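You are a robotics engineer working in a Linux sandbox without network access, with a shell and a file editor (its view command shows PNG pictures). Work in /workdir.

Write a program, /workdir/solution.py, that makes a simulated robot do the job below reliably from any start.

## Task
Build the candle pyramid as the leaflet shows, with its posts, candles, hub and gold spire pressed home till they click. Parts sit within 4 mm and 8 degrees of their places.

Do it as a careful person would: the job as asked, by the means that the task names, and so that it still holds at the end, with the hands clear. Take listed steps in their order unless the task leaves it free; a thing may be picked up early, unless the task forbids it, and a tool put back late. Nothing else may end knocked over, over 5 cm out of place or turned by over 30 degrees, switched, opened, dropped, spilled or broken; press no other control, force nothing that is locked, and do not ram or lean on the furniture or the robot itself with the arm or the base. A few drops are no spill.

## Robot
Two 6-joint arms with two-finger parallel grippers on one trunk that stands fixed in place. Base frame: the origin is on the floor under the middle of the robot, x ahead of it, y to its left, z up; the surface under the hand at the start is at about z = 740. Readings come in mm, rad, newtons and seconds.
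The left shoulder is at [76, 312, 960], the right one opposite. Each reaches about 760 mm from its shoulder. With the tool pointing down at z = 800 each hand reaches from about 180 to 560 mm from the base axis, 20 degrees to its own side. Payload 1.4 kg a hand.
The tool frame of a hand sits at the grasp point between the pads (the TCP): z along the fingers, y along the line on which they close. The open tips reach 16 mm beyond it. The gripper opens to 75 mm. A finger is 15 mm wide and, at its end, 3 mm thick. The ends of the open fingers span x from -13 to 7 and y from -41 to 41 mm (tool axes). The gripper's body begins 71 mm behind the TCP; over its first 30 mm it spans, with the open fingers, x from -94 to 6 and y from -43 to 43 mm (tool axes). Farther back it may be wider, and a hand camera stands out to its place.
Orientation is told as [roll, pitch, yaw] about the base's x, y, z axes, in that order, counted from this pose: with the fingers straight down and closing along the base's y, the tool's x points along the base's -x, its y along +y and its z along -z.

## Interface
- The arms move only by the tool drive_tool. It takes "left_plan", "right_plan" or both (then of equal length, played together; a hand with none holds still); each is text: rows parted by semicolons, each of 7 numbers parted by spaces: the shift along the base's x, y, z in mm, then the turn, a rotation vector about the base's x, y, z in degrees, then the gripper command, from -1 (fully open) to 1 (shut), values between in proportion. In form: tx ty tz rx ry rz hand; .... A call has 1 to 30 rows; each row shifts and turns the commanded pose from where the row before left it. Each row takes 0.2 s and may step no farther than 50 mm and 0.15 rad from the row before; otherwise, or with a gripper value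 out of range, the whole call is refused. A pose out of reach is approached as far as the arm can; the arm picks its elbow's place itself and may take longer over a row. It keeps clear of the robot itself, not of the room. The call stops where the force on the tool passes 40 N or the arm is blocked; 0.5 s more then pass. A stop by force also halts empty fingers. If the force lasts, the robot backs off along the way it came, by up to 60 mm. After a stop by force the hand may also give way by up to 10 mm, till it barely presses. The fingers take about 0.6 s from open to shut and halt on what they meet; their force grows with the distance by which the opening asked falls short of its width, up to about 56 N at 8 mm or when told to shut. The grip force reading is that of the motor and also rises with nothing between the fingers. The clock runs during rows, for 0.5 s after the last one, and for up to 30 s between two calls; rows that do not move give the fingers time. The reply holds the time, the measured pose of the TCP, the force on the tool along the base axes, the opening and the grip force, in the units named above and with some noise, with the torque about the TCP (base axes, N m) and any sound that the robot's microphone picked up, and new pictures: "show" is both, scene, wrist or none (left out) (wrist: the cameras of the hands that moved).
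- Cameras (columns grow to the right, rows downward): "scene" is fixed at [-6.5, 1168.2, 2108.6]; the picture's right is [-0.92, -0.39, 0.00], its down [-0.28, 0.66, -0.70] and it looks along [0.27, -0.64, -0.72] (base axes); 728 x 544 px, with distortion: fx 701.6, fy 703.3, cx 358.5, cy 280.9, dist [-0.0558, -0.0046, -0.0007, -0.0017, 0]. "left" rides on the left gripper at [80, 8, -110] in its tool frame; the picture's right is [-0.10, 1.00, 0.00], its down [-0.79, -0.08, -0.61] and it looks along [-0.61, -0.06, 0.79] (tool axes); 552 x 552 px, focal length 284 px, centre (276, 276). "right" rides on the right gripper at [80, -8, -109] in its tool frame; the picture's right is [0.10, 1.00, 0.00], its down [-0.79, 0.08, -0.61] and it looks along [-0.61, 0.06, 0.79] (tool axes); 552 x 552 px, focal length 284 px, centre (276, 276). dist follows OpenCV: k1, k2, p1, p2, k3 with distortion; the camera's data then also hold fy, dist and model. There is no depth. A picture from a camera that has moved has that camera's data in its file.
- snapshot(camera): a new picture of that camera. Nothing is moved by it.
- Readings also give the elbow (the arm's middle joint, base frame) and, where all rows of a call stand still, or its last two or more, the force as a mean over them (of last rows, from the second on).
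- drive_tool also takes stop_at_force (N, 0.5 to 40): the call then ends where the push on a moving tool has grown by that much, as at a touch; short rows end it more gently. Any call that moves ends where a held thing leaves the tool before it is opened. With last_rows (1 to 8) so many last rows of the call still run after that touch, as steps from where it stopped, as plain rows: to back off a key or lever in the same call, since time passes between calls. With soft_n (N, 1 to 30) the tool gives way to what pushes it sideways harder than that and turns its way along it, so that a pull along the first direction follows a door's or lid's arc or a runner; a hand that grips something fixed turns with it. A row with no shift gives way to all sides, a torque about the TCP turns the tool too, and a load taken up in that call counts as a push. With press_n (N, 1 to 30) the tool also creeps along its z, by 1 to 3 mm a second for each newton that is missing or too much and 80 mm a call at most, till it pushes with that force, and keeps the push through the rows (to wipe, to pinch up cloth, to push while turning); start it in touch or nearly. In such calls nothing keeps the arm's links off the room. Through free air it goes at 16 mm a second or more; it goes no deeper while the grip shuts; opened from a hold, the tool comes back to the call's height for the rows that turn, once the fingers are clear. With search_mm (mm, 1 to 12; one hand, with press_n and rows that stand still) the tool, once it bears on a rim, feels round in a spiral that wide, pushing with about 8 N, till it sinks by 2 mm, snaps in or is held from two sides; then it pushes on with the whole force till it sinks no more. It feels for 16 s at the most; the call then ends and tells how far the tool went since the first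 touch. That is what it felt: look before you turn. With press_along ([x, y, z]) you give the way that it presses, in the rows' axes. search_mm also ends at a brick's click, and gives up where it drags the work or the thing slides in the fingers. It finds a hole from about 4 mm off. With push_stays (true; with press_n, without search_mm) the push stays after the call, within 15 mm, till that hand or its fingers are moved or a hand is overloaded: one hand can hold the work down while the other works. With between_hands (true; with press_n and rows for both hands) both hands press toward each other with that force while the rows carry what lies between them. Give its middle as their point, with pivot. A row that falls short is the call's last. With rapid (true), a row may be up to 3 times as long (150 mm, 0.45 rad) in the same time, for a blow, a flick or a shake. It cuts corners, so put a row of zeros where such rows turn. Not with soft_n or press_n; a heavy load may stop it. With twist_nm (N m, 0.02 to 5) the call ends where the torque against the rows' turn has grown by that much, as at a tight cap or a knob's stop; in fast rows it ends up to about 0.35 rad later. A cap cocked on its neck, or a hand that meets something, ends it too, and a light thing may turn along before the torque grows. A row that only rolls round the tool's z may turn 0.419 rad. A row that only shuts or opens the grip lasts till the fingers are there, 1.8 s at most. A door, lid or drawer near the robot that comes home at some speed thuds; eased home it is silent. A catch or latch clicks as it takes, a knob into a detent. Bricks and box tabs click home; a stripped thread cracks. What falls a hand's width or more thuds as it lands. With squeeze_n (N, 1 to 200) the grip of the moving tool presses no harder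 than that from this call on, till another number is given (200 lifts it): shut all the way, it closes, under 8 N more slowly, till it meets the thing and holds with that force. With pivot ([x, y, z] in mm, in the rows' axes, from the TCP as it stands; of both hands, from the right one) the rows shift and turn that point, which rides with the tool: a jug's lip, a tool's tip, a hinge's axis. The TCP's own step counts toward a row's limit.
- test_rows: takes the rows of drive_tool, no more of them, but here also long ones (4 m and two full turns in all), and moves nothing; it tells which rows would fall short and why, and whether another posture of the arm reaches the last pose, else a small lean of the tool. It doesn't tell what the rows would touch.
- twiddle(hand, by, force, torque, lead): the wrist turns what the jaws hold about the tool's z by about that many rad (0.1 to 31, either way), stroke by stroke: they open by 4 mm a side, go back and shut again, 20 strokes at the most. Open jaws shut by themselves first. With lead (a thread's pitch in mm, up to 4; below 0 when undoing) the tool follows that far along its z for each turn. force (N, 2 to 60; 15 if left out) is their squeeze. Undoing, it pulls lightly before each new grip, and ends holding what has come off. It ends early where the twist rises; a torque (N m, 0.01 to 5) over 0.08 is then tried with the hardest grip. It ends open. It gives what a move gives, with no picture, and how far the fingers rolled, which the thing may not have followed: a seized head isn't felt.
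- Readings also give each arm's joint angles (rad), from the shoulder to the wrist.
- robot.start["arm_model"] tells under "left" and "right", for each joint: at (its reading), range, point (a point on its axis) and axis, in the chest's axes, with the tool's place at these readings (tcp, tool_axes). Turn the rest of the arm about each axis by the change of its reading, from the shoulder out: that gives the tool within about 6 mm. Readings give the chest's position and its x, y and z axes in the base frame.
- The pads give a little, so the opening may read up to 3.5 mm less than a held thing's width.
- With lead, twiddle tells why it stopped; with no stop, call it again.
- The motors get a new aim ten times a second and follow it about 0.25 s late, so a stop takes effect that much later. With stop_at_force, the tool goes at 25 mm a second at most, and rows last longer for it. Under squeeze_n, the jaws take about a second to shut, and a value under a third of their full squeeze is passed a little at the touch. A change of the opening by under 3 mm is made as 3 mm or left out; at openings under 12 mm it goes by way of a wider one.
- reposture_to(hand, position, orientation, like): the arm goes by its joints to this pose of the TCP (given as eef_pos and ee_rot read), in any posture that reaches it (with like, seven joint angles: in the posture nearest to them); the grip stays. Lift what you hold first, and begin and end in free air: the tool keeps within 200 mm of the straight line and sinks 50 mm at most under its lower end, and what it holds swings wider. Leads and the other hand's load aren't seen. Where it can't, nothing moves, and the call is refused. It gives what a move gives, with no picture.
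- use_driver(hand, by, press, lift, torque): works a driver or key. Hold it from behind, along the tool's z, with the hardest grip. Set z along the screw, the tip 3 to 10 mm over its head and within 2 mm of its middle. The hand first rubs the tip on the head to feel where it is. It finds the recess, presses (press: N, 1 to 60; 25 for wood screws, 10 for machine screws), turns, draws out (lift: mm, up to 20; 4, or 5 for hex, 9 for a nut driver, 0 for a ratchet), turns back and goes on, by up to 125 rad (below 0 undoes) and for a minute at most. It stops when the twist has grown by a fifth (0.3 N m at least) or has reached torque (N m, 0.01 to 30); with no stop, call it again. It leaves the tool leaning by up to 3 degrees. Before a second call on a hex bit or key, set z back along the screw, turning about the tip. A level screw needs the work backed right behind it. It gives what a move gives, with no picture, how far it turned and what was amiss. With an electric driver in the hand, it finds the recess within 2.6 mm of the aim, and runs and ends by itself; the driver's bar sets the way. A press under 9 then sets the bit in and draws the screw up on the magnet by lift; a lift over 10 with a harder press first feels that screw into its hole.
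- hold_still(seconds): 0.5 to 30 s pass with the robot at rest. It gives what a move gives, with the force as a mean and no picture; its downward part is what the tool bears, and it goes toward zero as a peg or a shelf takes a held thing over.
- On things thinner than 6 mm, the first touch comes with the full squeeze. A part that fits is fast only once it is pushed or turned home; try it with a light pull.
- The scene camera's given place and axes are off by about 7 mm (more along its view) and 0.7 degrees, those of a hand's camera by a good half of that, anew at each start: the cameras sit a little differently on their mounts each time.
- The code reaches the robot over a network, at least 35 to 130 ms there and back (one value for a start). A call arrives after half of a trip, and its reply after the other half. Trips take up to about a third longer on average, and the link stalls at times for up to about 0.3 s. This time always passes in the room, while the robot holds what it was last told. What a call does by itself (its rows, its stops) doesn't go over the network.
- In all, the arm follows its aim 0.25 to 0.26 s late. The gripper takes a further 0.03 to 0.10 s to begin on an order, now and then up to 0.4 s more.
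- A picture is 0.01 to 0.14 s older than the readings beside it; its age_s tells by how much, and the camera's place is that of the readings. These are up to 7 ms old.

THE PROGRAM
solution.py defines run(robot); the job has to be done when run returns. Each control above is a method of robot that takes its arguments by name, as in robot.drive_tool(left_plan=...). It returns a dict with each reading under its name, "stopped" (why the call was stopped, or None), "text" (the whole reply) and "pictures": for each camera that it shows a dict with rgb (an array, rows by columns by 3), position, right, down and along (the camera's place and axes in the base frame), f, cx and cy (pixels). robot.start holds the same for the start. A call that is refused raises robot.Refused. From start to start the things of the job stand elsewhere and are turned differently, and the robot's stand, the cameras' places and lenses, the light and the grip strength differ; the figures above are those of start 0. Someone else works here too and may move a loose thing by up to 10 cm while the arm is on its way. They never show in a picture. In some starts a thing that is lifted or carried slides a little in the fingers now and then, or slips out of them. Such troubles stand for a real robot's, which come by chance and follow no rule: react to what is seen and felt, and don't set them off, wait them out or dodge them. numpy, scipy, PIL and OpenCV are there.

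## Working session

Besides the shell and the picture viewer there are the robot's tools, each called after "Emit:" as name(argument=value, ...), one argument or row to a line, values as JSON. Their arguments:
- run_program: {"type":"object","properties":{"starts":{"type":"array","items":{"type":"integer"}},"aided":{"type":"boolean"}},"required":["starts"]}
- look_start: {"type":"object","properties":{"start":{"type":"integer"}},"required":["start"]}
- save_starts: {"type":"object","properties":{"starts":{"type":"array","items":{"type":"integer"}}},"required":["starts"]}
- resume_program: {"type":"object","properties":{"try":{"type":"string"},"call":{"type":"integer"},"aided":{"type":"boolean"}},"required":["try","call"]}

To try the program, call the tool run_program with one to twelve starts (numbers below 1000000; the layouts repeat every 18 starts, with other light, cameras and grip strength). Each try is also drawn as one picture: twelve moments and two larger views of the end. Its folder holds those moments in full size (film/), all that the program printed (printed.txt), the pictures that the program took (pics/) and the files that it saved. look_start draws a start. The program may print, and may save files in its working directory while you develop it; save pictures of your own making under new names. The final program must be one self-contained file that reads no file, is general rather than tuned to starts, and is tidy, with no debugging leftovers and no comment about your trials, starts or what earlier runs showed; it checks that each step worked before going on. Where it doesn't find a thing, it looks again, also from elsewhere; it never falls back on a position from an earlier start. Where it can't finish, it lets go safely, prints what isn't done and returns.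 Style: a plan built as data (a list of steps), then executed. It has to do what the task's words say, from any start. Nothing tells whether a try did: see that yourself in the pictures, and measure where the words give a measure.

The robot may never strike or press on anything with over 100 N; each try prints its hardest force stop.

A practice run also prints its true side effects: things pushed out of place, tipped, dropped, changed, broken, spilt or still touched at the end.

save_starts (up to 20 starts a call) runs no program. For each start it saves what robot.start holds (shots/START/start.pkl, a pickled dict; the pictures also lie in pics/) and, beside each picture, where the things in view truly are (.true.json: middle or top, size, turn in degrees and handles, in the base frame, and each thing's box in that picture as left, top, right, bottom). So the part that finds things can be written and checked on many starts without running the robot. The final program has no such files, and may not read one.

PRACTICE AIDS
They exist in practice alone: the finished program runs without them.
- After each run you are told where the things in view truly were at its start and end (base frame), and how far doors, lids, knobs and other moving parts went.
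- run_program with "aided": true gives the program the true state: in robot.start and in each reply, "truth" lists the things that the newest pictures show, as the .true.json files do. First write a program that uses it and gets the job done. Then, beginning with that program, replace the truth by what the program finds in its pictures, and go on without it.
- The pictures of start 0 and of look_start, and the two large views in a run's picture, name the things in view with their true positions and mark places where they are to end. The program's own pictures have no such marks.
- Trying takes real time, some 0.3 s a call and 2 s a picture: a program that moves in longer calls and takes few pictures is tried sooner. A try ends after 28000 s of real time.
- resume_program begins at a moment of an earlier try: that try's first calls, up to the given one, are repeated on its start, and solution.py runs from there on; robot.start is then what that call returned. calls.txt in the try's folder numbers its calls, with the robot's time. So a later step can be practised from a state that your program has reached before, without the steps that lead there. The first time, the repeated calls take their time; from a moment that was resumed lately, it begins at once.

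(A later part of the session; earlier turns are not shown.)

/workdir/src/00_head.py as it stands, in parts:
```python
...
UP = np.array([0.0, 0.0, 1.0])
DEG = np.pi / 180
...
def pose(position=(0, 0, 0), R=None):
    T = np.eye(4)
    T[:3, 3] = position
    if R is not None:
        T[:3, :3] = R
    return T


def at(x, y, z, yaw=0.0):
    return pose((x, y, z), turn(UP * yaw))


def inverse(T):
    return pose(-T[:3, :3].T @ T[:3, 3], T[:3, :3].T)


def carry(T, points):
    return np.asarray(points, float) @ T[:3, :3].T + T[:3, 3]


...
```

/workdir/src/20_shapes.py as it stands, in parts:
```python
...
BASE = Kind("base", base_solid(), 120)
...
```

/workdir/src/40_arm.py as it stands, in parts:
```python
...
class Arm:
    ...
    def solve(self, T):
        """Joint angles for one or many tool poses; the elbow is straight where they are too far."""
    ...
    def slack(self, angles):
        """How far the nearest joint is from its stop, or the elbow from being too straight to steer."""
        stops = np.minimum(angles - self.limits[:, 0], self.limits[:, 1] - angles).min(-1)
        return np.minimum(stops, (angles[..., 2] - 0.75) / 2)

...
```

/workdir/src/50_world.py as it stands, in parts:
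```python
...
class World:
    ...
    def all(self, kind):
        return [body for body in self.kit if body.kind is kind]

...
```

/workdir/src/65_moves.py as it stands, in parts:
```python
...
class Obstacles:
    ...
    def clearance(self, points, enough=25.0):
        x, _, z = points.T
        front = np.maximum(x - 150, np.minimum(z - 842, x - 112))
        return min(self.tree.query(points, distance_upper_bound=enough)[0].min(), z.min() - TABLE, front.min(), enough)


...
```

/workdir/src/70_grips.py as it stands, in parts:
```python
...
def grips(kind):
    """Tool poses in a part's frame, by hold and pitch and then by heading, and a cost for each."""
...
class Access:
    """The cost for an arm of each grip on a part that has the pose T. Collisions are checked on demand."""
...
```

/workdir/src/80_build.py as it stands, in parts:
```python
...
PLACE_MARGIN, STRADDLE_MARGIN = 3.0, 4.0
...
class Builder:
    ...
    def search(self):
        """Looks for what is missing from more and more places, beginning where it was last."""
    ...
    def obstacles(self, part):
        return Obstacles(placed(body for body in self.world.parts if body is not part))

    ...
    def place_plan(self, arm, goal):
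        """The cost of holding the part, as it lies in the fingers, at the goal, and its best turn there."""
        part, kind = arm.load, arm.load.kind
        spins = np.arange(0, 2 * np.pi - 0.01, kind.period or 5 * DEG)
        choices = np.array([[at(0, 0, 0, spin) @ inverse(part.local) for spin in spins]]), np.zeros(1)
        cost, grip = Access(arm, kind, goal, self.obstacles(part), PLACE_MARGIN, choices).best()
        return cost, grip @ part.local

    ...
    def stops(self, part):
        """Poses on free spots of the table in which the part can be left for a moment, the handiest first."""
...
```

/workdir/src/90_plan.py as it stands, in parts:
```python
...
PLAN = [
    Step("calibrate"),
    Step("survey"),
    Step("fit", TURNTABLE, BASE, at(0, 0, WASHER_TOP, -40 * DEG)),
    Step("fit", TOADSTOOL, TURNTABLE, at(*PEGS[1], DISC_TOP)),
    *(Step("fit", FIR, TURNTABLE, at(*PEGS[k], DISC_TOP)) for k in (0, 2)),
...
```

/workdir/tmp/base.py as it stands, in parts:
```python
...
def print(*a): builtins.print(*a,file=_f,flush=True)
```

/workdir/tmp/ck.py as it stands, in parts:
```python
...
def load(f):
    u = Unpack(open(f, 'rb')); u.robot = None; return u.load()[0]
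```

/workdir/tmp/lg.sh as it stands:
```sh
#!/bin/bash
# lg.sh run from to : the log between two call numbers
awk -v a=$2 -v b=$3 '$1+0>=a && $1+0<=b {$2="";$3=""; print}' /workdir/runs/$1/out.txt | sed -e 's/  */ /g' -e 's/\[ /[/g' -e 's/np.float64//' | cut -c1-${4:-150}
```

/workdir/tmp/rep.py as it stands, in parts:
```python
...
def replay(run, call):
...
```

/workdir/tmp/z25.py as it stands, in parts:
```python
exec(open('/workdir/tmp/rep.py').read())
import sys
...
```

View /workdir/tmp/a.png

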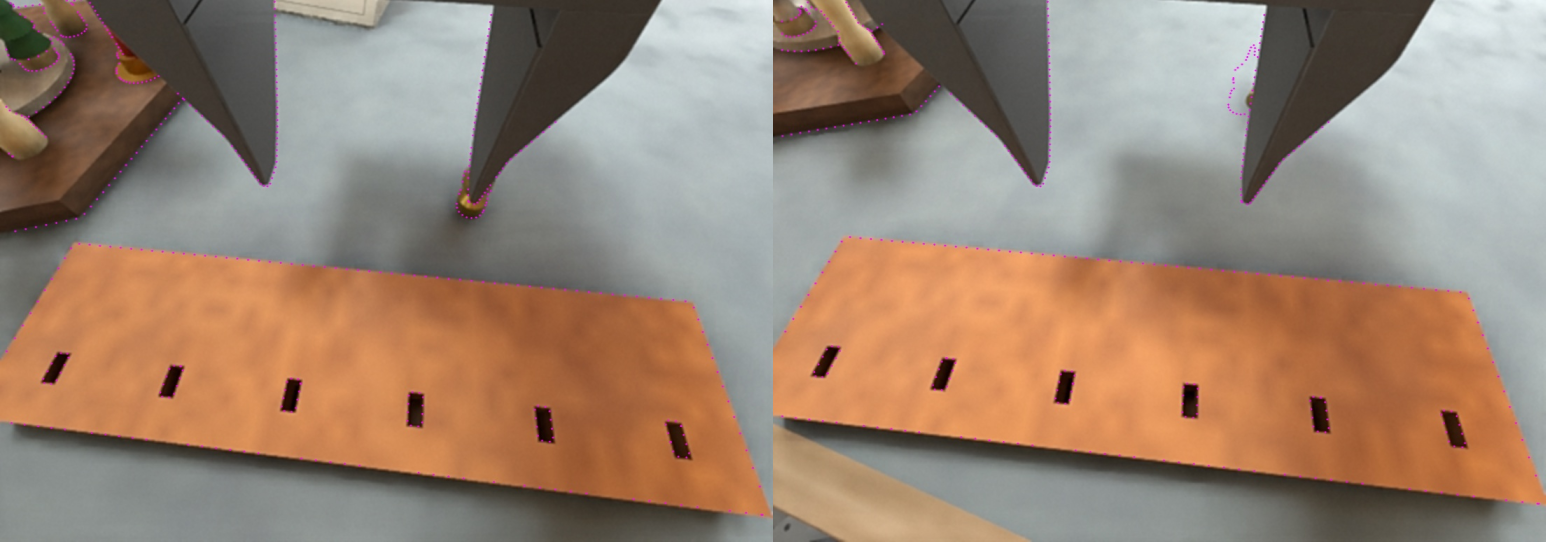

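```bash
cd /workdir && grep -n "STEP" runs/036_start425/out.txt | cut -c1-100 | tail -8; tmp/lg.sh 036_start425 425 535 180 | head -190
```

```text
427:314  520  946  === STEP 11 fit the candle
461:338  552  991  === STEP 12 fit the candle
495:362  587 1035  === STEP 13 fit the crown plate
563:415  663 1144  === STEP 14 fit the hub
608:451  713 1229  === STEP 15 fit the vane
819:601  997 1705  === STEP 16 fit the vane
963:709 1174 2017  === STEP 17 fit the vane
1202:853 1446 2481  === STEP 18 fit the vane
425 travel right <497.8 -40.5 969.6 p36 h4> [-0.08 1.71 -2.09] q3 1.17
425 stand_by
426 travel left <389.3 38.0 1018.5 p52 h-37> [-1.21 0.41 -5.08] q3 1.98
427 WATCH right hub 0.68/44 base 0.85/44 OFF [3.44 1.68 33.65] tilt 0.8 hand [7.66 0.17 21.2 ]
428 look right hub 0.67/115 turnta 0.75/107 base 0.81/43 OFF [2.95 3.25 34.3 ] tilt 0.5 hand [7.9 -0. 21.04]
429 enter 12 1.50
431 WATCH right hub 0.73/49 base 0.83/44 OFF [-0.29 -0.35 16.02] tilt 0.3 hand [7.93 -0.05 20.9 ]
432 look right hub 0.67/118 turnta 0.77/112 base 0.84/75 OFF [0.15 -2.07 15.76] tilt 0.2 hand [7.81 -0. 21.2 ]
434 WATCH right hub 0.75/48 base 0.85/43 OFF [-1.61 0.95 13.54] tilt 0.7 hand [7.78 0.03 21.25]
435 look right hub 0.68/115 turnta 0.77/110 base 0.85/81 OFF [-1.46 0.89 13.7 ] tilt 0.2 hand [7.69 -0.02 21.31]
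437 WATCH right hub 0.68/54 base 0.86/44 OFF [-1.46 0.35 14.38] tilt 0.4 hand [7.58 0.02 21.47]
438 look right hub 0.68/111 turnta 0.76/110 base 0.82/82 OFF [-1.55 0.36 14.45] tilt 0.1 hand [7.58 -0.06 21.46]
439 line <494.6 -41.2 942.1 p36 h4> err [-0.55 -0.2 0.16] F [-0.2 -0.7 0.7] OFF [-2.18 0.45 8.15] tilt 0.2
439 sink 1.50
440 line <494.0 -41.4 936.8 p36 h4> err [-0.24 -0.01 1.54] F [0.4 0.1 0.1] OFF [-2.41 0.55 4.18] tilt 0.3
441 line <494.0 -41.2 935.6 p36 h4> err [-0.04 -0.13 0.74] F [-0.2 -1. 0.2] OFF [-2.23 0.46 2.26] tilt 0.2
441 bottom_out
442 push 7 F [-0.2 -1. 6.4] gap 56.0 OFF [-2.26 -0.05 0.31] tilt 0.3
443 push 12 F [-2.1 -1. 12.4] gap 56.0 OFF [-2.32 -0.09 -0.8 ] tilt 0.6
444 push 16 F [-2.2 -1.4 17.6] gap 56.0 OFF [-2.28 0.96 -2.4 ] tilt 0.7
445 !! heard: snap
445 push 20 F [-2.2 -2.5 20.9] gap 56.0 OFF [-3.06 -0.17 -4.38] tilt 1.2
445 let_go right turntable
446 relax F [-1.2 -0.7 -2.1] OFF [1. -0.42 2.25] tilt 0.4
447 grip 63.50 gap 63.0 F [-0.55 -0.24 -0.65]
448 line <497.2 -40.5 981.6 p36 h5> err [0.71 -0.44 -1.45] F [-1.4 -1.3 -1.1]
449 WATCH right hub 0.54/83 base 0.85/46
450 look right hub 0.81/154 base 0.81/39
450 misfit 0.41 aside 0.75 high 0.3 deg, clicks 7 popped 0
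451 CHECKPOINT before step 15 call 451 real 1229 s
451 === STEP 15 fit the vane
451 fit fit the vane
451 misfit 509.94 aside -172.13 high 2.8 deg, clicks 7 popped 0
451 aim fit the vane
451 turn_rotor -0.92 0.19
451 shove 72
452 travel left <285.0 330.0 1000.0 p14 h0> [1.83 0.26 2.47] q3 1.95
453 travel right <257.5 -356.9 820.9 p0 h-10> [-1.74 -0.67 -2.17] q3 2.35
454 look right vane r 0.84/170 base 0.78/62
455 line <257.4 -357.3 760.9 p0 h-10> err [-1.69 -0.6 1.61] F [0.4 0.7 1.4]
456 line <335.1 -371.8 761.0 p0 h-10> err [-23.12 4.83 8.74] F [-4.8 0.6 4.2]
457 line <364.6 -377.4 761.1 p0 h-10> err [-17.94 4.44 10.57] F [-3.4 -0.4 6.2]
458 line <329.1 -370.6 821.0 p0 h-10> err [0.17 0.3 0.56] F [-0.5 0.5 -1.1]
459 look right vane r 0.84/175 base 0.79/71
459 pick right vane <-0.6 0.0 18.8 p50 h0>
459 reach right vane <-0.6 0.0 18.8 p50 h0> 24.00
460 travel right <395.8 -264.4 828.7 p47 h-9> [-0.3 -0.1 0.18] q3 2.58
461 look right vane 0.76/49 base 0.68/73
462 line <397.0 -263.2 797.7 p47 h-9> err [-0.73 -0.27 -0.8 ] F [-1.2 0. 0. ]
463 look right vane 0.75/44 base 0.67/74
464 line <396.9 -263.2 783.7 p47 h-9> err [-1.78 0.73 -0.8 ] F [0.3 -0.3 0.9]
466 grip 0.00 gap 9.0 F [-0.09 -0.16 1.49]
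467 line <396.1 -262.7 820.3 p47 h-9> err [-8.36 0.89 -9.43] F [0. 0.5 -3.5]
468 confirm vane rack None 1 False
468 confirm vane rack None 4 False
468 mend vane rack ((0.16585531189466982), 124) <377.4 -377.4 740.1 p0 h-9>
468 confirm vane right 14 False
468 mend vane ((0.3977424802967783), 31) <387.2 -262.7 792.9 p5 h-9>
468 look right vane 0.40/31 base 0.68/73 vane r 0.17/124 vane 0.23/72 vane 0.23/54 vane 0.25/60 hand [13.14 -0.14 12.84]
468 seating
469 !! heard: pop
469 travel right <518.3 -24.6 995.2 p43 h45> [-0.87 0.09 -2. ] q3 1.16
469 stand_by
470 !! heard: snap
470 travel left <400.3 47.7 1047.1 p52 h-35> [-0.67 0.24 1.25] q3 1.84
471 confirm vane right 14 False
471 mend vane ((0.4357180918980211), 39) <516.2 -26.0 975.9 p16 h44>
471 WATCH right vane 0.44/39 base 0.16/40 vane r 0.00/130 vane 0.15/37 vane 0.16/36 post 0.04/76 post 0.20/61 crown 0.13/86 hub 0.13/111 OFF [-4.43 0.69 39.09] tilt 16.8 hand [13.7
472 confirm vane right 14 False
472 mend vane ((0.3320577721299796), 32) <514.8 -26.7 974.9 p16 h44>
472 TROUBLE the hub does not show where it should
472 look right vane 0.33/32 hub 0.13/169 base 0.17/15 crown 0.41/65 OFF [-7.02 1.49 38.01] tilt 16.4 hand [11.2 0.12 10.48]
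472 recover hub
473 relax F [1.8 -0.4 1.1] OFF [-6.33 1.01 37.89] tilt 16.3
474 line <516.6 -26.1 1040.1 p43 h44> err [-6.62 -2.21 -16.78] F [-2.3 -0.1 -2.9] OFF [-14.57 4.86 71.56] tilt 20.1
475 travel left <285.0 330.0 1000.0 p14 h0> [-0.78 1.53 1.24] q3 1.95
476 travel right <417.9 -85.5 1052.6 p21 h30> [-3.46 4.56 -7.32] q3 0.84
477 confirm base None 1 False
477 mend base ((0.2852380233730789), 159) <504.2 -39.0 740.2 p0 h8>
477 look right base 0.29/159 vane 0.21/32 post 0.36/46 crown 0.08/44 turnta 0.29/68 OFF [-140.42 35.83 93.66] tilt 40.0 hand [11.2 0.12 10.49]
477 search
478 travel right <412.4 -71.7 947.6 p10 h15> [5.03 9.4 -3.89] q3 0.93
479 look right vane r 0.00/31 vane 0.33/35 OFF [-114.43 51.8 0.69] tilt 49.9 hand [11.09 0.08 10.31]
479 confirm base None 4 False
480 !! heard: pop, pop
480 travel right <490.1 -72.4 930.8 p21 h9> [-7.83 1.4 -4.67] q3 0.93
481 look right vane 0.36/34 OFF [-71.56 -0.66 -20.61] tilt 40.4 hand [11.11 0.05 10.23]
481 confirm base None 4 True <538.6 -28.9 740.0 p0 h16> ((0.6693089049538237), 177)
481 fit fit the vane
481 misfit 94.99 aside -24.10 high 39.0 deg, clicks 7 popped 2
481 put_aside right
481 set_down right <336.5 -24.7 825.7 p90 h144>
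483 travel right <324.5 -16.0 852.7 p30 h143> [5.19 0.51 0.96] q3 1.64
484 confirm vane rack None 1 False
484 confirm vane rack None 0 False
484 mend vane rack ((0.289597328907666), 57) <377.8 -376.9 740.1 p0 h-9>
484 confirm vane right 14 False
484 mend vane ((0.3434322422063976), 33) <343.1 -26.0 850.1 p89 h144>
484 look right vane 0.34/33 base 0.77/114 vane r 0.29/57 OFF [-152.96 116.81 -70.51] tilt 89.8 hand [13.63 -0.03 11.58]
486 line <326.6 -15.3 826.1 p32 h144> err [-0.63 0.79 23.32] F [-3.1 -0.3 9.3] OFF [-153.72 119.65 -72.27] tilt 93.2
486 let_go right None
487 relax F [0. -1.1 -0.7] OFF [-153.05 119.35 -69.63] tilt 93.5
488 grip 16.30 gap 15.8 F [-0.39 -0.53 0. ]
489 line <326.7 -14.3 896.9 p34 h144> err [1.29 2.38 -2.04] F [0.1 0.1 -1.4]
490 confirm vane rack None 1 False
490 confirm vane rack None 0 False
490 mend vane rack ((0.15927989356065222), 97) <378.0 -376.9 740.1 p0 h-9>
490 confirm vane None 1 False
490 mend vane ((0.1419616779565446), 37) <341.0 -24.4 849.2 p86 h145>
490 TROUBLE the vane does not show where it should
490 look right vane 0.14/37 base 0.77/140 vane r 0.16/97 vane 0.13/52
490 recover vane
491 relax F [0.1 0.2 0.1]
492 line <327.8 -10.9 943.6 p33 h145> err [1.47 -0.27 0.3 ] F [0.2 0.1 -1.4]
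493 travel right <278.7 -80.2 1048.1 p17 h44> [0.56 1.08 0.52] q3 1.44
494 confirm vane None 1 False
494 mend vane ((0.1454723842199154), 54) <341.7 -24.6 849.3 p86 h145>
494 look right base 0.77/151 vane 0.15/54
494 search
495 travel right <295.1 -81.1 947.6 p10 h24> [2.76 2.84 -0.22] q3 1.67
496 confirm vane rack None 1 False
496 confirm vane rack None 1 True <349.7 -275.5 740.0 p0 h0> ((0.6196453795945589), 103)
496 mend vane rack ((0.6196453795945589), 103) <349.7 -275.5 740.0 p0 h0>
496 look right base 0.72/103
496 confirm vane vane rack 1 True <349.1 -161.4 765.2 p2 h0> ((0.7173752145251812), 40)
496 press_on crown plate <56.0 0.0 10.0 p0 h0>
497 travel right <285.0 -330.0 1000.0 p14 h0> [3.72 1.72 1.07] q3 1.91
498 travel left <588.7 -1.6 927.9 p61 h-63> [-2.88 -1.29 -0.78] q3 1.34
499 look left crown 0.77/62 base 0.81/32
501 line <588.7 -1.0 905.7 p61 h-63> err [1.68 -0.5 2.7 ] F [-1.3 1. 1.4]
502 push 7 F [-0.4 0.2 8. ] gap 0.0
503 !! stopped in row 4 (left hand): the arm was blocked (hand on something outside); the commanded pose is now the measured one
503 TROUBLE the left arm stopped short
503 push 12 F [0. 0.7 -0.4] gap 0.0
504 !! heard: snap / stopped in row 8 (left hand): the arm was blocked (hand on something outside); the commanded pose is now the measured one
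504 TROUBLE the left arm stopped short
504 push 16 F [0.4 -0.8 0.2] gap 0.0
505 relax F [0.4 0.4 0.1]
506 line <598.4 -3.8 923.7 p64 h-63> err [-7.05 3.16 -13.8 ] F [-0.4 -0.2 -1.6]
506 press_on crown plate <-28.0 48.5 10.0 p0 h0>
507 travel left <495.8 14.5 931.3 p37 h-43> [-2.16 -3. -1.59] q3 1.40
508 look left crown 0.73/73 base 0.70/116
510 line <495.1 17.2 910.1 p36 h-43> err [0.34 -0.37 1.39] F [-0.5 0.5 1.8]
511 push 7 F [-0.8 0.3 11.6] gap 0.0
512 push 12 F [0.4 0.5 14.7] gap 0.0
513 push 16 F [-1.6 0.4 18.4] gap 0.0
514 push 20 F [-0.5 0.3 19.7] gap 0.0
515 push 25 F [-1.5 0.9 20.8] gap 0.0
516 relax F [-0.4 -0.8 1.6]
517 line <495.3 17.1 926.8 p38 h-42> err [-1.19 1.63 -1.15] F [-0.6 0.5 -0.2]
517 press_on crown plate <-28.0 -48.5 10.0 p0 h0>
518 travel left <285.0 330.0 1000.0 p14 h0> [-2.52 -1.33 2.23] q3 1.96
519 travel right <522.1 -84.5 931.4 p36 h26> [6.73 -0.25 -0.74] q3 1.36
520 look right crown 0.77/94 base 0.79/114
522 line <528.4 -85.5 909.3 p37 h26> err [4.24 2.97 3.17] F [-0.6 -0.8 1.1]
523 !! heard: pop
523 push 7 F [-0.9 -0.8 7.6] gap 0.0
524 relax F [0.8 -1. 0.2]
525 line <536.5 -82.5 929.5 p39 h25> err [4.66 0.78 2.79] F [0.4 -0.1 -0.5]
525 fit fit the vane
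525 misfit 429.22 aside -172.88 high 2.4 deg, clicks 7 popped 2
525 aim fit the vane
525 turn_rotor -1.11 0.19
525 stroke_plan (3.24 right <-7.0 -2.5 21.0 p44 h20> hub hub -0.41)
525 stroke right <-7.0 -2.5 21.0 p44 h20> hub hub -0.41
525 reach right hub <-7.0 -2.5 21.0 p44 h20> 71.00
526 travel right <533.6 -30.3 979.7 p43 h27> [5.7 1.17 -0.19] q3 1.19
527 look right hub 0.68/149 base 0.78/49
528 line <533.5 -30.1 947.7 p43 h25> err [5.83 1.01 4.29] F [0. 0.1 -0.5]
529 look right hub 0.64/110 base 0.74/71
532 line <533.5 -30.0 933.6 p43 h24> err [2.6 0.68 0.86] F [0.8 0. 1.3]
534 grip 0.00 gap 56.8 F [-0.29 -0.29 1.58]
535 line <534.7 -28.5 932.6 p44 h1> err [0.52 0.22 -0.85] F [-2.54 -1.93 -1.33]
```

```bash
cd /workdir && python3 - <<'EOF'
import cv2, numpy as np
ims=[cv2.imread(f'/workdir/runs/036_start425/v{n:04d}.jpg') for n in (459,461,463,468,471,472)]
ims=[cv2.resize(i,None,fx=.6,fy=.6,interpolation=cv2.INTER_AREA) for i in ims]
cv2.imwrite('/workdir/tmp/a.png',np.vstack([np.hstack(ims[:3]),np.hstack(ims[3:])]))
EOF
for d in runs/034* runs/036*; do awk -v d=$(basename $d) '/pick (right|left) vane/{p=1} p&&/ grip 0.00/{g=$7; p=2; next} p==2&&/ line /{ $1=$1; e=$0; sub(/.*err/,"",e); print d, g, e; p=0}' $d/out.txt; done | sed -e 's/\[ */[/g' -e 's/  */ /g' | cut -c1-90 | awk '{print}' | tr -d '[]' | sort -k5 -n | head -30
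```

```text
036_start425 9.0 -8.36 0.89 -9.43 F 0. 0.5 -3.5
034_start412 9.0 -0.67 0.57 -1.37 F 0.5 0.2 -0.7
034_start412 9.0 0.45 0.13 -1.17 F -0.1 -0.1 -1.2
034_start412 8.8 0.67 -0.49 -1.1  F 0.1 0. -1.4
034_start422 9.0 0.24 -0.1 -1.07 F -0.1 -1.4 -1. 
036_start426 9.0 -0.13 -0.04 -1.07 F 0.5 -0.1 -1.2 OFF -0.4 0.09 36.58 tilt 2.8
036_start435 9.1 0.55 0.52 -1.05 F 1.1 -0.2 -0.6
034_start413 8.9 -0.18 -0.76 -1.04 F 0.7 0.3 -0.9
034_start417 9.0 -0.26 0.78 -0.99 F 0.4 -0.6 -1.4
034_start415 9.1 0.25 0.03 -0.92 F -0.9 -0.2 -1.6
036_start430 9.1 0.91 0.35 -0.85 F 1. -0.6 -1.8
034_start417 9.0 -0.26 0.52 -0.82 F -0.3 0.3 -1.6
034_start423 9.1 0.5 -0.27 -0.81 F 0.2 0.8 -1.6
034_start412 9.0 -0.18 -0.12 -0.68 F -0.5 0.4 -0.8
034_start420 9.0 -0.72 0.32 -0.65 F 0.1 0.2 -1.6
036_start433 9.1 0.09 0.41 -0.65 F 0.1 -0.6 -1.2
036_start426 8.8 -0.41 -0.17 -0.64 F -0.2 0.1 -1.1
036_start433 8.8 0.1 -0.17 -0.63 F 1. -1. -1.3
036_start431 9.0 1.22 -0.88 -0.56 F -0.7 -0.3 -1.4
036_start430 9.1 -0.84 0.7 -0.55 F 0.1 0.9 -1.1
034_start412 9.0 -0.26 -0.48 -0.54 F 0.4 -0.3 -1.2
036_start426 8.8 0.28 0.21 -0.49 F -1.1 0.6 -1.2
036_start432 9.0 0.27 0.18 -0.49 F 0. -0.1 -1.5
034_start417 9.2 -0.78 -0.25 -0.47 F -0.7 -0.1 -1.6
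034_start416 9.0 -0.42 -0.43 -0.45 F 0.4 0.4 -0.6
036_start429 9.2 0.05 -0.65 -0.39 F -0.1 -0.2 -1.1
036_start435 9.1 -0.07 0.36 -0.36 F -0.9 0.3 -1. 
034_start420 9.0 -0.08 0.07 -0.35 F 0.1 0. -1. 
034_start416 9.0 -0.27 -0.26 -0.34 F 0.7 0.5 -0.8
034_start417 9.0 -0.86 1.05 -0.32 F 0.5 -0.6 -1.4
```

View /workdir/tmp/a.png

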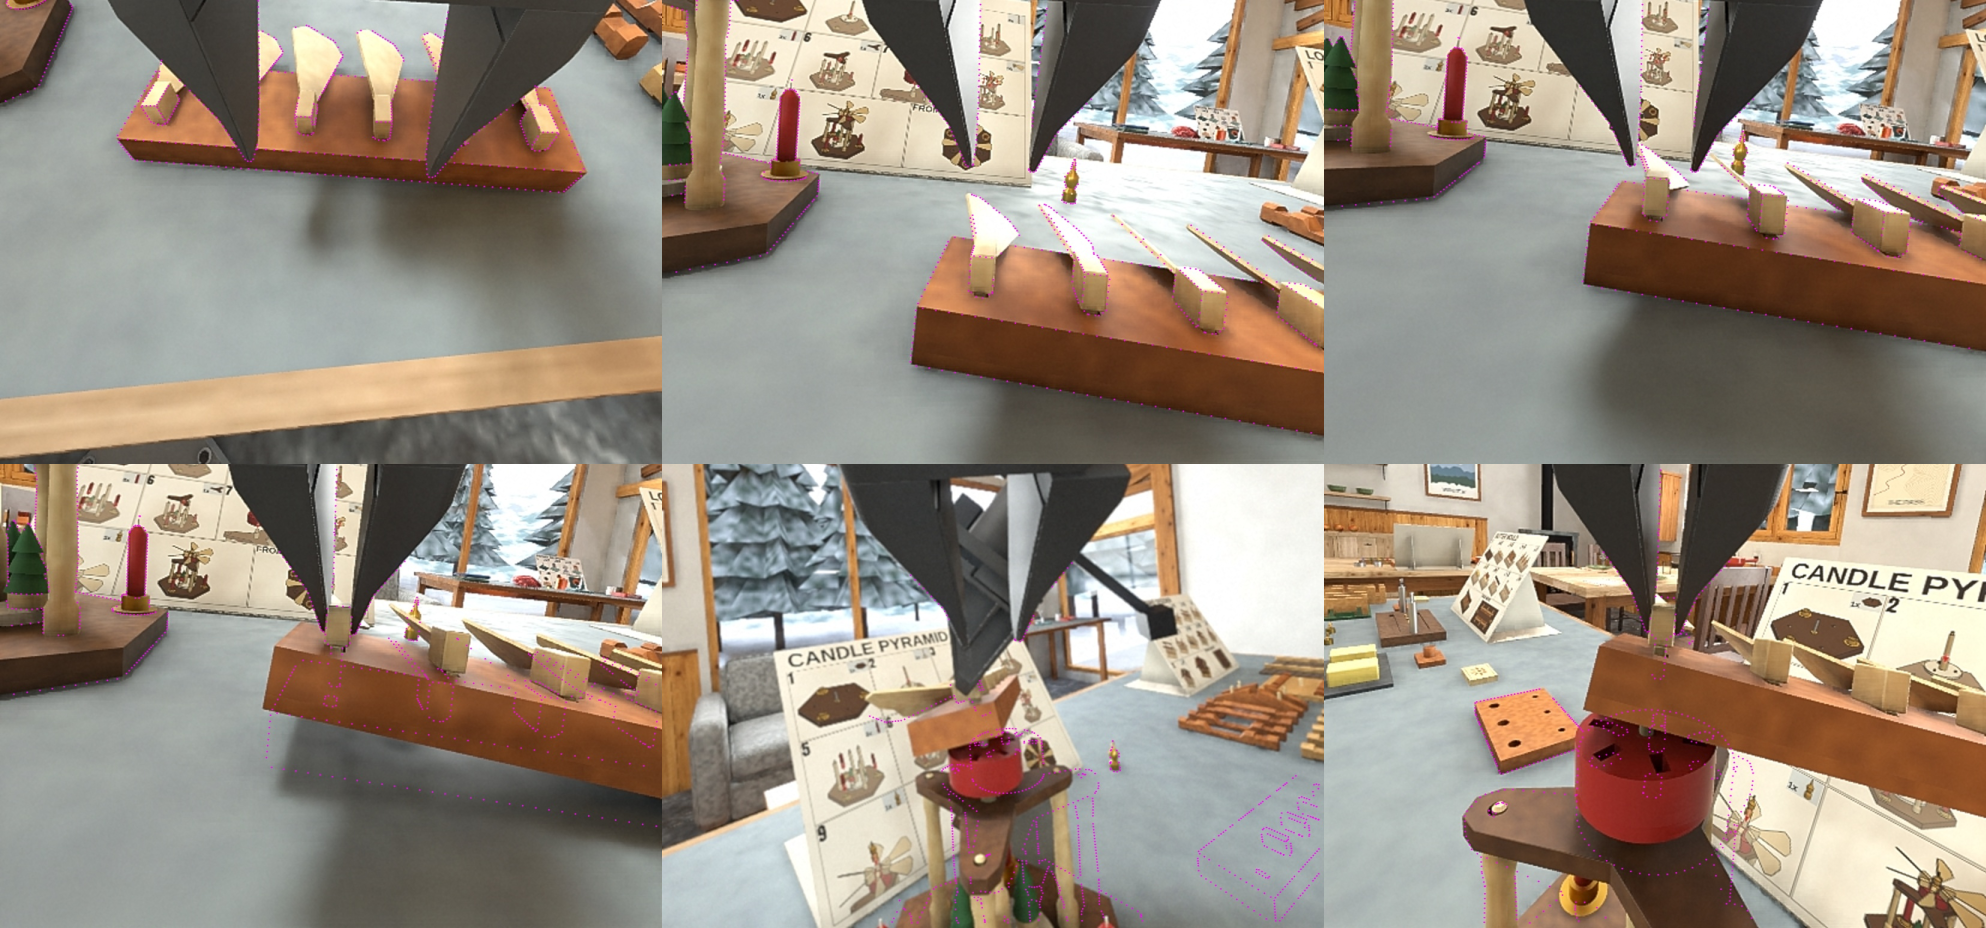

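```bash
cd /workdir && cat tmp/ck.py; cat > tmp/z30.py <<'EOF'
import glob, re, pickle, numpy as np
res={}
for d in sorted(glob.glob('/workdir/runs/03[346]_*')):
    L=open(d+'/out.txt').read().split('\n')
    for i,l in enumerate(L):
        m=re.search(r' pick (left|right) (\w+)',l)
        if not m: continue
        k=m.group(2)
        for j in range(i+1,min(i+25,len(L))):
            if 'TROUBLE' in L[j]: break
            if ' grip 0.00' in L[j]:
                mm=re.search(r'err \[([^\]]*)\] F \[([^\]]*)\]',L[j+1])
                if mm:
                    e=np.float64(mm.group(1).split()); F=np.float64(mm.group(2).split())
                    c=int(L[j+1].split()[0])+1
                    try:
                        parts=pickle.load(open(f'{d}/p{c:04d}.pkl','rb'))[5]
                        q=[q for n,T,q,h in parts if n==('vane rack' if k=='vane' else 'post rack')][0] or (0,0)
                    except Exception: q=(9,999)
                    res.setdefault(k,[]).append((*e,F[2],*q,d[-3:]))
                break
np.set_printoptions(suppress=True,precision=2,linewidth=200)
for k,v in res.items():
    a=np.float64(v); print(k,len(a),'z err lowest',np.sort(a[:,2])[:6],'highest',np.sort(a[:,2])[-2:],'F',np.sort(a[:,3])[:4])
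    if k in('vane','post','candle'): print('    rack share',np.sort(a[:,4])[:6],'count',np.sort(a[:,5])[:6])
EOF
python3 tmp/z30.py
cat > tmp/z31.py <<'EOF'
exec(open('/workdir/tmp/rep.py').read())
b,w,arm,v=replay('036_start424',408)
part=arm.load; base=w.all(BASE)[0]; goal=base.pose()@PLAN[13].seat
print(b.place_plan(arm,goal)[0])
kind=part.kind
spins = np.arange(0, 2 * np.pi - 0.01, kind.period or 5 * DEG)
choices = np.array([[at(0, 0, 0, spin) @ inverse(part.local) for spin in spins]]), np.zeros(1)
for T in [goal]+b.stops(part)[:4]:
    A=Access(arm,kind,T,b.obstacles(part),PLACE_MARGIN,choices); print(T[:3,3],A.cost)
    for i in range(3):
        tool=T@A.grips[0,i]; f,bd=carry(tool,A.fingers),carry(tool,A.body)
        print('   ',np.round([A.obstacles.clearance(np.vstack([f + UP * lift for lift in (0, 8, 20)]), 8), A.own.clearance(bd)+4, A.obstacles.clearance(bd), arm.slack(arm.solve(tool))],2), np.round(arm.solve(tool),2))
print(arm.limits)
EOF
python3 tmp/z31.py
```

```text
exec(open('/workdir/tmp/lib.py').read()); exec(open('/workdir/src/90_plan.py').read())
_d = open('/workdir/tmp/dev.py').read(); exec(_d[_d.index('class Pack('):_d.index('def key(')])
def load(f):
    u = Unpack(open(f, 'rb')); u.robot = None; return u.load()[0]
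turntable 36 z err lowest [-4.41 -4.35 -4.2  -4.16 -3.56 -3.2 ] highest [-0.62 -0.59] F [-2.5 -2.4 -2.2 -2.2]
toadstool 36 z err lowest [-1.72 -1.45 -1.07 -1.05 -0.97 -0.82] highest [2.21 2.41] F [-2.4 -2.  -2.  -2. ]
fir 73 z err lowest [-6.36 -2.25 -1.87 -1.74 -1.61 -1.23] highest [2.   2.28] F [-2.6 -2.5 -2.5 -2. ]
post 105 z err lowest [-6.2  -4.13 -3.62 -3.39 -3.31 -3.24] highest [0.79 1.04] F [-2.2 -2.1 -2.1 -2. ]
    rack share [0.84 0.85 0.85 0.85 0.85 0.86] count [18. 18. 21. 22. 23. 23.]
candle 127 z err lowest [-3.24 -3.19 -2.99 -2.97 -2.91 -2.87] highest [1.   2.94] F [-2.2 -2.  -2.  -2. ]
    rack share [0. 0. 0. 0. 0. 0.] count [0. 0. 0. 0. 0. 0.]
crown 54 z err lowest [-5.04 -4.78 -4.75 -4.48 -4.04 -3.97] highest [0.07 0.48] F [-2.4 -2.4 -2.2 -2.1]
hub 34 z err lowest [-2.67 -2.38 -2.29 -2.27 -1.99 -1.94] highest [0.81 1.41] F [-2.4 -1.9 -1.9 -1.9]
vane 184 z err lowest [-9.43 -1.94 -1.37 -1.32 -1.17 -1.1 ] highest [2.09 2.28] F [-3.5 -2.8 -2.4 -2.4]
    rack share [0.17 0.46 0.49 0.64 0.71 0.76] count [112. 114. 114. 120. 121. 123.]
spire 31 z err lowest [-4.53 -2.78 -2.56 -2.16 -1.91 -1.83] highest [0.43 1.11] F [-1.8 -1.6 -1.6 -1.6]
0.3633110080871186
[ 495.43 -103.15  885.64] [[0.35 1.67  inf]]
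    [ 8.   29.   20.82  0.36] [0.51 0.59 1.47 0.58 2.17 0.8 ]
    [ 8.   29.   21.13  0.22] [ 0.32  0.73  1.2   0.98  0.84 -1.23]
    [ 8.   29.   22.03 -0.97] [0.44 1.31 0.24 2.34 1.68 3.03]
[330. 100. 740.] [[0.6  0.36  inf]]
    [ 0.37 16.62 12.62  0.34] [1.07 0.95 1.43 0.5  2.3  1.19]
    [ 0.37 16.62 12.62  0.43] [ 0.89  0.87  1.61  0.18  0.96 -0.83]
    [ 0.37 16.62 12.62 -0.98] [ 0.97  1.57  0.24  2.09  1.48 -3.04]
[330. 100. 740.] [[0.12 1.83  inf]]
    [ 0.37 16.62 12.62  0.51] [ 1.03  0.82  1.77 -0.13  1.94  0.42]
    [ 0.37 16.62 12.62  0.14] [ 0.88  1.14  1.02  1.1   0.82 -1.75]
    [ 0.37 16.62 12.62 -0.71] [1.03 1.56 0.24 2.03 1.91 2.77]
[330. 100. 740.] [[ inf 0.02  inf]]
    [ 0.37 16.62 12.62 -0.06] [1.07 1.35 0.63 1.53 2.26 2.12]
    [ 0.37 16.62 12.62  0.53] [ 0.95  0.8   1.81 -0.23  1.41 -0.16]
    [ 0.37 16.62 12.62 -0.46] [ 0.91  1.56  0.24  1.95  1.07 -2.52]
[290.  60. 740.] [[0.63 0.35  inf]]
    [ 0.37  3.25 -0.75  0.5 ] [1.11 0.79 1.75 0.38 2.31 1.24]
    [ 0.37 16.62 12.62  0.59] [ 0.91  0.72  1.93  0.01  0.96 -0.81]
    [ 0.37 16.62 12.62 -0.97] [ 0.99  1.38  0.62  1.89  1.47 -3.03]
[[-2.58  3.02]
 [-1.54  2.06]
 [ 0.03  3.05]
 [-1.54  1.54]
 [ 0.03  3.11]
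 [-2.06  2.06]]
```

```bash
cd /workdir && tmp/lg.sh 036_start424 5 67 175 | grep -v "None 0 False" | head -150; python3 - <<'EOF'
import pickle,glob,numpy as np
np.set_printoptions(suppress=True,precision=1)
for f in sorted(glob.glob('runs/036_start424/p0*.pkl'))[:22]:
    rgb,name,cam,tool,gap,parts,_=pickle.load(open(f,'rb'))
    print(f[-8:-4],name,[(n[:5],T[:2,3].round(0).tolist(),np.round(q,2).tolist() if q else None) for n,T,q,h in parts if n in('base','turntable','post rack')])
EOF
```

```text
5 CHECKPOINT before step 1 call 5 real 7 s
5 === STEP 1 survey
5 survey survey
6 travel left <285.0 330.0 1000.0 p14 h0> [2.2 0.3 2.3] q3 1.94
7 travel right <330.0 -309.6 974.5 p21 h-4> [0.59 0.52 0.15] q3 2.02
8 look right
8 confirm base None 4 True <571.1 -89.8 740.0 p0 h-31> ((0.8177427838692082), 242)
8 confirm vane rack None 4 True <346.1 -337.7 740.0 p0 h-23> ((0.8439896129660621), 186)
8 confirm crown plate None 4 True <586.2 -369.2 740.0 p0 h-15> ((0.8470744563962692), 88)
8 confirm turntable None 2 True <680.3 109.4 740.0 p0 h-12> ((0.8663380387665904), 54)
8 confirm hub None 1 True <479.8 -492.1 740.0 p0 h-28> ((0.7945347462338722), 87)
9 travel right <314.8 -143.4 979.4 p27 h10> [0.25 -0.55 0.09] q3 2.04
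10 confirm base None 1 True <534.1 -79.5 740.0 p0 h-25> ((0.8149419870931538), 200)
10 mend base ((0.8149419870931538), 200) <534.1 -79.5 740.0 p0 h-25>
10 confirm vane rack None 1 True <325.3 -352.8 740.0 p0 h-20> ((0.7572820197006201), 55)
10 mend vane rack ((0.7572820197006201), 55) <325.3 -352.8 740.0 p0 h-20>
10 look right base 0.82/215
10 confirm post rack None 4 True <559.3 274.6 740.0 p0 h-6> ((0.867521106719886), 72)
10 confirm fir None 1 True <542.1 99.8 740.0 p0 h0> ((0.867856228181468), 29)
10 confirm toadstool None 1 True <368.7 90.6 740.0 p0 h0> ((0.8348700071253893), 39)
10 confirm spire None 1 True <681.8 -473.3 740.0 p0 h0> ((0.7667191656580318), 20)
11 travel right <392.2 -91.7 966.3 p14 h48> [0.73 0.4 5.65] q3 1.38
12 confirm turntable None 1 True <632.9 104.9 740.0 p0 h-10> ((0.8042973625553168), 118)
12 mend turntable ((0.8042973625553168), 118) <632.9 104.9 740.0 p0 h-10>
12 look right base 0.79/284
12 confirm fir None 1 True <377.2 226.1 740.0 p0 h0> ((0.8722181554800296), 26)
13 travel right <285.0 -330.0 1000.0 p14 h0> [-5.23 6.46 -0.91] q3 1.95
14 travel left <326.9 315.0 976.6 p21 h4> [-0.71 -0.76 -0.35] q3 2.03
15 confirm base None 1 False
15 mend base ((0.3669254041172172), 140) <501.5 -120.4 740.0 p0 h-27>
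15 confirm post rack None 1 False
15 mend post rack ((0.41579136974310626), 73) <519.5 248.5 740.0 p0 h-5>
15 confirm turntable None 1 False
15 confirm turntable None 1 True <610.8 113.4 740.0 p0 h-20> ((0.6551809646063589), 59)
15 mend turntable ((0.6551809646063589), 59) <610.8 113.4 740.0 p0 h-20>
15 confirm toadstool None 1 False
15 confirm toadstool None 1 True <315.7 114.3 740.0 p0 h0> ((0.7734963881060589), 44)
15 mend toadstool ((0.7734963881060589), 44) <315.7 114.3 740.0 p0 h0>
15 look left base 0.39/135 post r 0.39/78
16 travel left <305.1 212.2 943.0 p6 h-9> [1.43 -0.23 -0.59] q3 2.17
17 confirm base None 1 True <513.7 -112.2 740.0 p0 h-28> ((0.6273328060951585), 164)
17 mend base ((0.6273328060951585), 164) <513.7 -112.2 740.0 p0 h-28>
17 confirm post rack None 1 False
17 confirm post rack None 4 True <530.6 282.0 740.0 p0 h-5> ((0.8063272559330695), 56)
17 mend post rack ((0.8063272559330695), 56) <530.6 282.0 740.0 p0 h-5>
17 look left base 0.67/163 toadst 0.04/31
18 travel left <312.7 148.3 981.2 p27 h-10> [1.62 1.47 -0.8 ] q3 2.22
19 confirm post rack None 1 True <534.9 281.8 740.1 p0 h-6> ((0.8106244473903956), 84)
19 mend post rack ((0.8106244473903956), 84) <534.9 281.8 740.1 p0 h-6>
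19 confirm fir None 1 False
19 confirm fir None 1 True <355.4 240.5 740.0 p0 h0> ((0.8276780629401298), 46)
19 mend fir ((0.8276780629401298), 46) <355.4 240.5 740.0 p0 h0>
19 confirm toadstool None 1 False
19 confirm toadstool None 1 True <339.4 95.3 740.0 p0 h1> ((0.7230556908514114), 43)
19 mend toadstool ((0.7230556908514114), 43) <339.4 95.3 740.0 p0 h1>
19 look left base 0.65/194
20 travel left <393.5 95.8 968.5 p14 h-48> [-0.36 1.8 7.93] q3 1.57
21 look left base 0.50/218
21 search
22 CHECKPOINT before step 2 call 22 real 149 s
22 === STEP 2 fit the turntable
22 fit fit the turntable
22 misfit 239.54 aside -22.82 high 0.3 deg, clicks 0 popped 0
22 pick left turntable <-7.4 0.0 101.0 p44 h0>
22 reach left turntable <-7.4 0.0 101.0 p44 h0> 26.00
23 travel left <606.1 112.1 938.0 p43 h-17> [2. 2.3 3.55] q3 1.53
24 confirm base None 1 False
24 mend base ((0.032282666982522225), 76) <512.2 -107.7 740.0 p0 h-28>
24 confirm turntable None 1 False
24 confirm turntable None 1 False
24 mend turntable ((0.1694632283936366), 113) <613.0 109.6 740.0 p0 h-17>
24 TROUBLE the turntable does not show where it should
24 look left turnta 0.17/113 base 0.03/76
24 recover turntable
25 relax F [-1. -0.2 -0.3]
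26 line <608.3 113.6 992.6 p44 h-18> err [-0.31 0.77 -7.19] F [-0.1 0. -0.7]
27 travel left <527.4 132.6 938.6 p17 h-18> [2.8 4.13 7.98] q3 1.21
28 confirm base None 1 False
28 confirm base None 4 False
28 mend base ((0.13286446538311197), 225) <512.2 -107.6 740.0 p0 h-28>
28 look left base 0.13/225 post r 0.20/37 post 0.05/104 post 0.05/80
28 confirm turntable base 2 False
28 confirm turntable None 10 True <618.5 135.9 740.0 p0 h-11> ((0.713659768625173), 148)
28 search
28 fit fit the turntable
28 misfit 265.91 aside -22.77 high 0.2 deg, clicks 0 popped 0
28 pick left turntable <-7.4 0.0 101.0 p44 h0>
28 reach left turntable <-7.4 0.0 101.0 p44 h0> 26.00
29 travel left <611.2 137.6 938.0 p44 h-11> [-3.63 -5.25 -8.92] q3 1.55
30 confirm base None 1 False
30 mend base ((0.21086989534124687), 42) <511.7 -107.7 740.0 p0 h-28>
30 confirm turntable None 1 False
30 confirm turntable None 1 False
30 mend turntable ((0.13819867142610046), 153) <618.5 135.9 740.0 p0 h-11>
30 TROUBLE the turntable does not show where it should
30 look left turnta 0.14/153 base 0.21/42
30 recover turntable
31 relax F [-0.3 -0.9 -0.2]
32 line <607.1 131.9 978.3 p42 h-11> err [-1.02 0.56 -1. ] F [-0.4 -0.2 -0.8]
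33 travel left <531.9 155.0 938.6 p17 h-16> [-0.94 -0.68 7.23] q3 1.26
34 confirm base None 1 True <510.0 -72.4 740.0 p0 h-27> ((0.6676168897395944), 199)
34 mend base ((0.6676168897395944), 199) <510.0 -72.4 740.0 p0 h-27>
34 look left base 0.67/199 post r 0.22/34 post 0.04/91 post 0.08/104 post 0.06/34 fir 0.00/36
34 confirm turntable base 2 False
34 confirm turntable None 10 True <610.5 139.2 740.0 p0 h-10> ((0.7094908096130329), 186)
34 search
34 fit fit the turntable
34 misfit 231.87 aside -22.78 high 0.2 deg, clicks 0 popped 0
34 pick left turntable <-5.4 -0.9 101.7 p37 h10>
34 reach left turntable <-5.4 -0.9 101.7 p37 h10> 26.00
35 travel left <605.1 139.4 938.0 p36 h0> [-0.68 5.22 -1.35] q3 1.32
36 confirm turntable None 1 True <606.4 144.8 740.0 p0 h-10> ((0.7137830722422053), 179)
36 mend turntable ((0.7137830722422053), 179) <606.4 144.8 740.0 p0 h-10>
36 look left turnta 0.71/179 base 0.75/34 post 0.07/32
37 line <600.9 145.0 855.7 p37 h0> err [-0.69 0.48 1.78] F [1.3 -0.4 0.5]
38 look left turnta 0.63/226 base 0.81/34 post 0.08/66
39 line <598.3 145.1 841.7 p37 h0> err [-1.22 0.29 -1.19] F [0.1 -0.1 1.1]
40 grip 0.00 gap 10.8 F [-0.31 -0.28 0.76]
41 line <597.1 145.7 904.5 p36 h0> err [1.05 0.57 -2.18] F [0.1 -0.5 -1. ]
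42 look left turnta 0.69/184 base 0.80/38 post 0.07/70 hand [55.32 -0.53 81.87]
42 seating
43 travel left <502.0 -58.7 927.4 p37 h-57> [3.89 1.43 11.75] q3 1.28
44 confirm base None 1 True <515.7 -98.0 740.0 p0 h-27> ((0.6490702164685498), 94)
44 mend base ((0.6490702164685498), 94) <515.7 -98.0 740.0 p0 h-27>
44 look left turnta 0.77/188 base 0.65/94 OFF [-23.56 10.69 71.71] tilt 1.3 hand [56.04 -0.26 79.36]
44 TROUBLE the base has been moved
44 recover None
45 relax F [-0.6 0.4 -0.8] OFF [-24.42 11.72 72.14] tilt 1.2
46 line <499.7 -69.8 981.9 p38 h-55> err [0.25 1.48 3.1 ] F [-1.9 1.4 -1.3] OFF [-24.56 12.83 125.28] tilt 1.5
46 search
46 fit fit the turntable
46 misfit 27.71 aside 125.28 high 1.4 deg, clicks 0 popped 0
46 seating
47 travel left <513.3 -94.1 925.9 p37 h-57> [1.34 1.48 1.95] q3 1.04
48 look left turnta 0.76/189 base 0.67/74 OFF [4.37 0.4 66.71] tilt 0.6 hand [56.22 -0.17 78.96]
48 enter 42 -1.00
50 look left turnta 0.76/185 base 0.76/103 OFF [-0.49 0.83 42.6 ] tilt 0.3 hand [56.19 -0.04 78.77]
52 look left turnta 0.77/186 base 0.75/105 OFF [-2.29 -0.62 41.22] tilt 0.1 hand [56.28 0.01 78.53]
53 line <506.2 -96.9 895.9 p37 h-57> err [0.09 1.59 -2.37] F [-1. 1.9 -0.2] OFF [-3.3 0.63 34.13] tilt 0.1
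53 sink -1.00
54 line <506.3 -95.3 858.4 p37 h-57> err [-0.87 0.8 4.6 ] F [1.3 0.3 0.2] OFF [-3.41 0.7 3.64] tilt 0.6
55 line <505.5 -94.6 858.3 p38 h-57> err [-0.05 0.09 3.64] F [-1.9 0.9 2.6] OFF [-3.57 0.8 2.63] tilt 0.4
55 bottom_out
56 coax F [0.1 0. 3.6] OFF [-3.79 1.2 2.75] tilt 0.5
57 push 3 F [0.4 0.5 5. ] gap 10.8 OFF [-4.33 1.12 1.79] tilt 0.4
57 let_go left base
58 relax F [0.6 0.1 -0.8] OFF [-3.94 1.96 2.89] tilt 0.5
59 grip 18.30 gap 18.8 F [0.02 0.24 -0.2 ]
60 line <505.7 -93.4 963.7 p38 h-57> err [-0.63 2.82 1.26] F [-1.8 2. 0.1]
61 look left turnta 0.82/160 base 0.80/102
0008 right []
0010 right [('base', [536.0, -90.0], [0.82, 215.0]), ('turnt', [640.0, 110.0], [0.54, 33.0])]
0012 right [('base', [533.0, -100.0], [0.79, 284.0]), ('post ', [555.0, 270.0], [0.87, 36.0]), ('turnt', [633.0, 105.0], [0.8, 118.0])]
0015 left [('base', [503.0, -119.0], [0.39, 135.0]), ('post ', [521.0, 248.0], [0.39, 78.0]), ('turnt', [611.0, 113.0], [0.64, 63.0])]
0017 left [('base', [513.0, -110.0], [0.67, 163.0]), ('post ', [531.0, 282.0], [0.81, 56.0]), ('turnt', [618.0, 111.0], [0.6, 90.0])]
0019 left [('base', [511.0, -110.0], [0.65, 194.0]), ('post ', [534.0, 280.0], [0.85, 84.0]), ('turnt', [614.0, 107.0], [0.63, 114.0])]
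0021 left [('base', [512.0, -108.0], [0.5, 218.0]), ('post ', [532.0, 281.0], [0.61, 37.0]), ('turnt', [613.0, 110.0], [0.59, 169.0])]
0024 left [('base', [512.0, -108.0], [0.03, 76.0]), ('post ', [532.0, 281.0], None), ('turnt', [613.0, 110.0], [0.17, 113.0])]
0028 left [('base', [512.0, -108.0], [0.13, 225.0]), ('post ', [532.0, 281.0], [0.2, 37.0])]
0030 left [('base', [512.0, -108.0], [0.21, 42.0]), ('post ', [531.0, 281.0], None), ('turnt', [618.0, 136.0], [0.14, 153.0])]
0034 left [('base', [510.0, -72.0], [0.67, 199.0]), ('post ', [531.0, 280.0], [0.22, 34.0])]
0036 left [('base', [507.0, -66.0], [0.75, 34.0]), ('post ', [530.0, 279.0], None), ('turnt', [606.0, 145.0], [0.71, 179.0])]
0038 left [('base', [506.0, -64.0], [0.81, 34.0]), ('post ', [529.0, 279.0], [0.11, 16.0]), ('turnt', [604.0, 145.0], [0.63, 226.0])]
0042 left [('base', [505.0, -63.0], [0.8, 38.0]), ('post ', [529.0, 279.0], None), ('turnt', [601.0, 146.0], [0.69, 184.0])]
0044 left [('base', [516.0, -98.0], [0.65, 94.0]), ('post ', [527.0, 277.0], None), ('turnt', [504.0, -75.0], [0.77, 188.0])]
0048 left [('base', [514.0, -99.0], [0.67, 74.0]), ('post ', [527.0, 277.0], None), ('turnt', [517.0, -101.0], [0.76, 189.0])]
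0050 left [('base', [511.0, -100.0], [0.76, 103.0]), ('post ', [526.0, 276.0], None), ('turnt', [511.0, -99.0], [0.76, 185.0])]
0052 left [('base', [510.0, -101.0], [0.75, 105.0]), ('post ', [526.0, 276.0], None), ('turnt', [508.0, -100.0], [0.77, 186.0])]
0061 left [('base', [509.0, -103.0], [0.8, 102.0]), ('post ', [526.0, 275.0], None), ('turnt', [507.0, -100.0], [0.82, 160.0])]
0066 right [('base', [505.0, -103.0], [0.68, 247.0]), ('post ', [528.0, 272.0], [0.87, 68.0]), ('turnt', [505.0, -102.0], [0.8, 178.0])]
0070 left [('base', [503.0, -103.0], [0.71, 118.0]), ('post ', [526.0, 272.0], None), ('turnt', [502.0, -103.0], [0.73, 64.0])]
0072 left [('base', [503.0, -103.0], [0.63, 89.0]), ('post ', [526.0, 272.0], None), ('turnt', [503.0, -103.0], [0.69, 45.0])]
```

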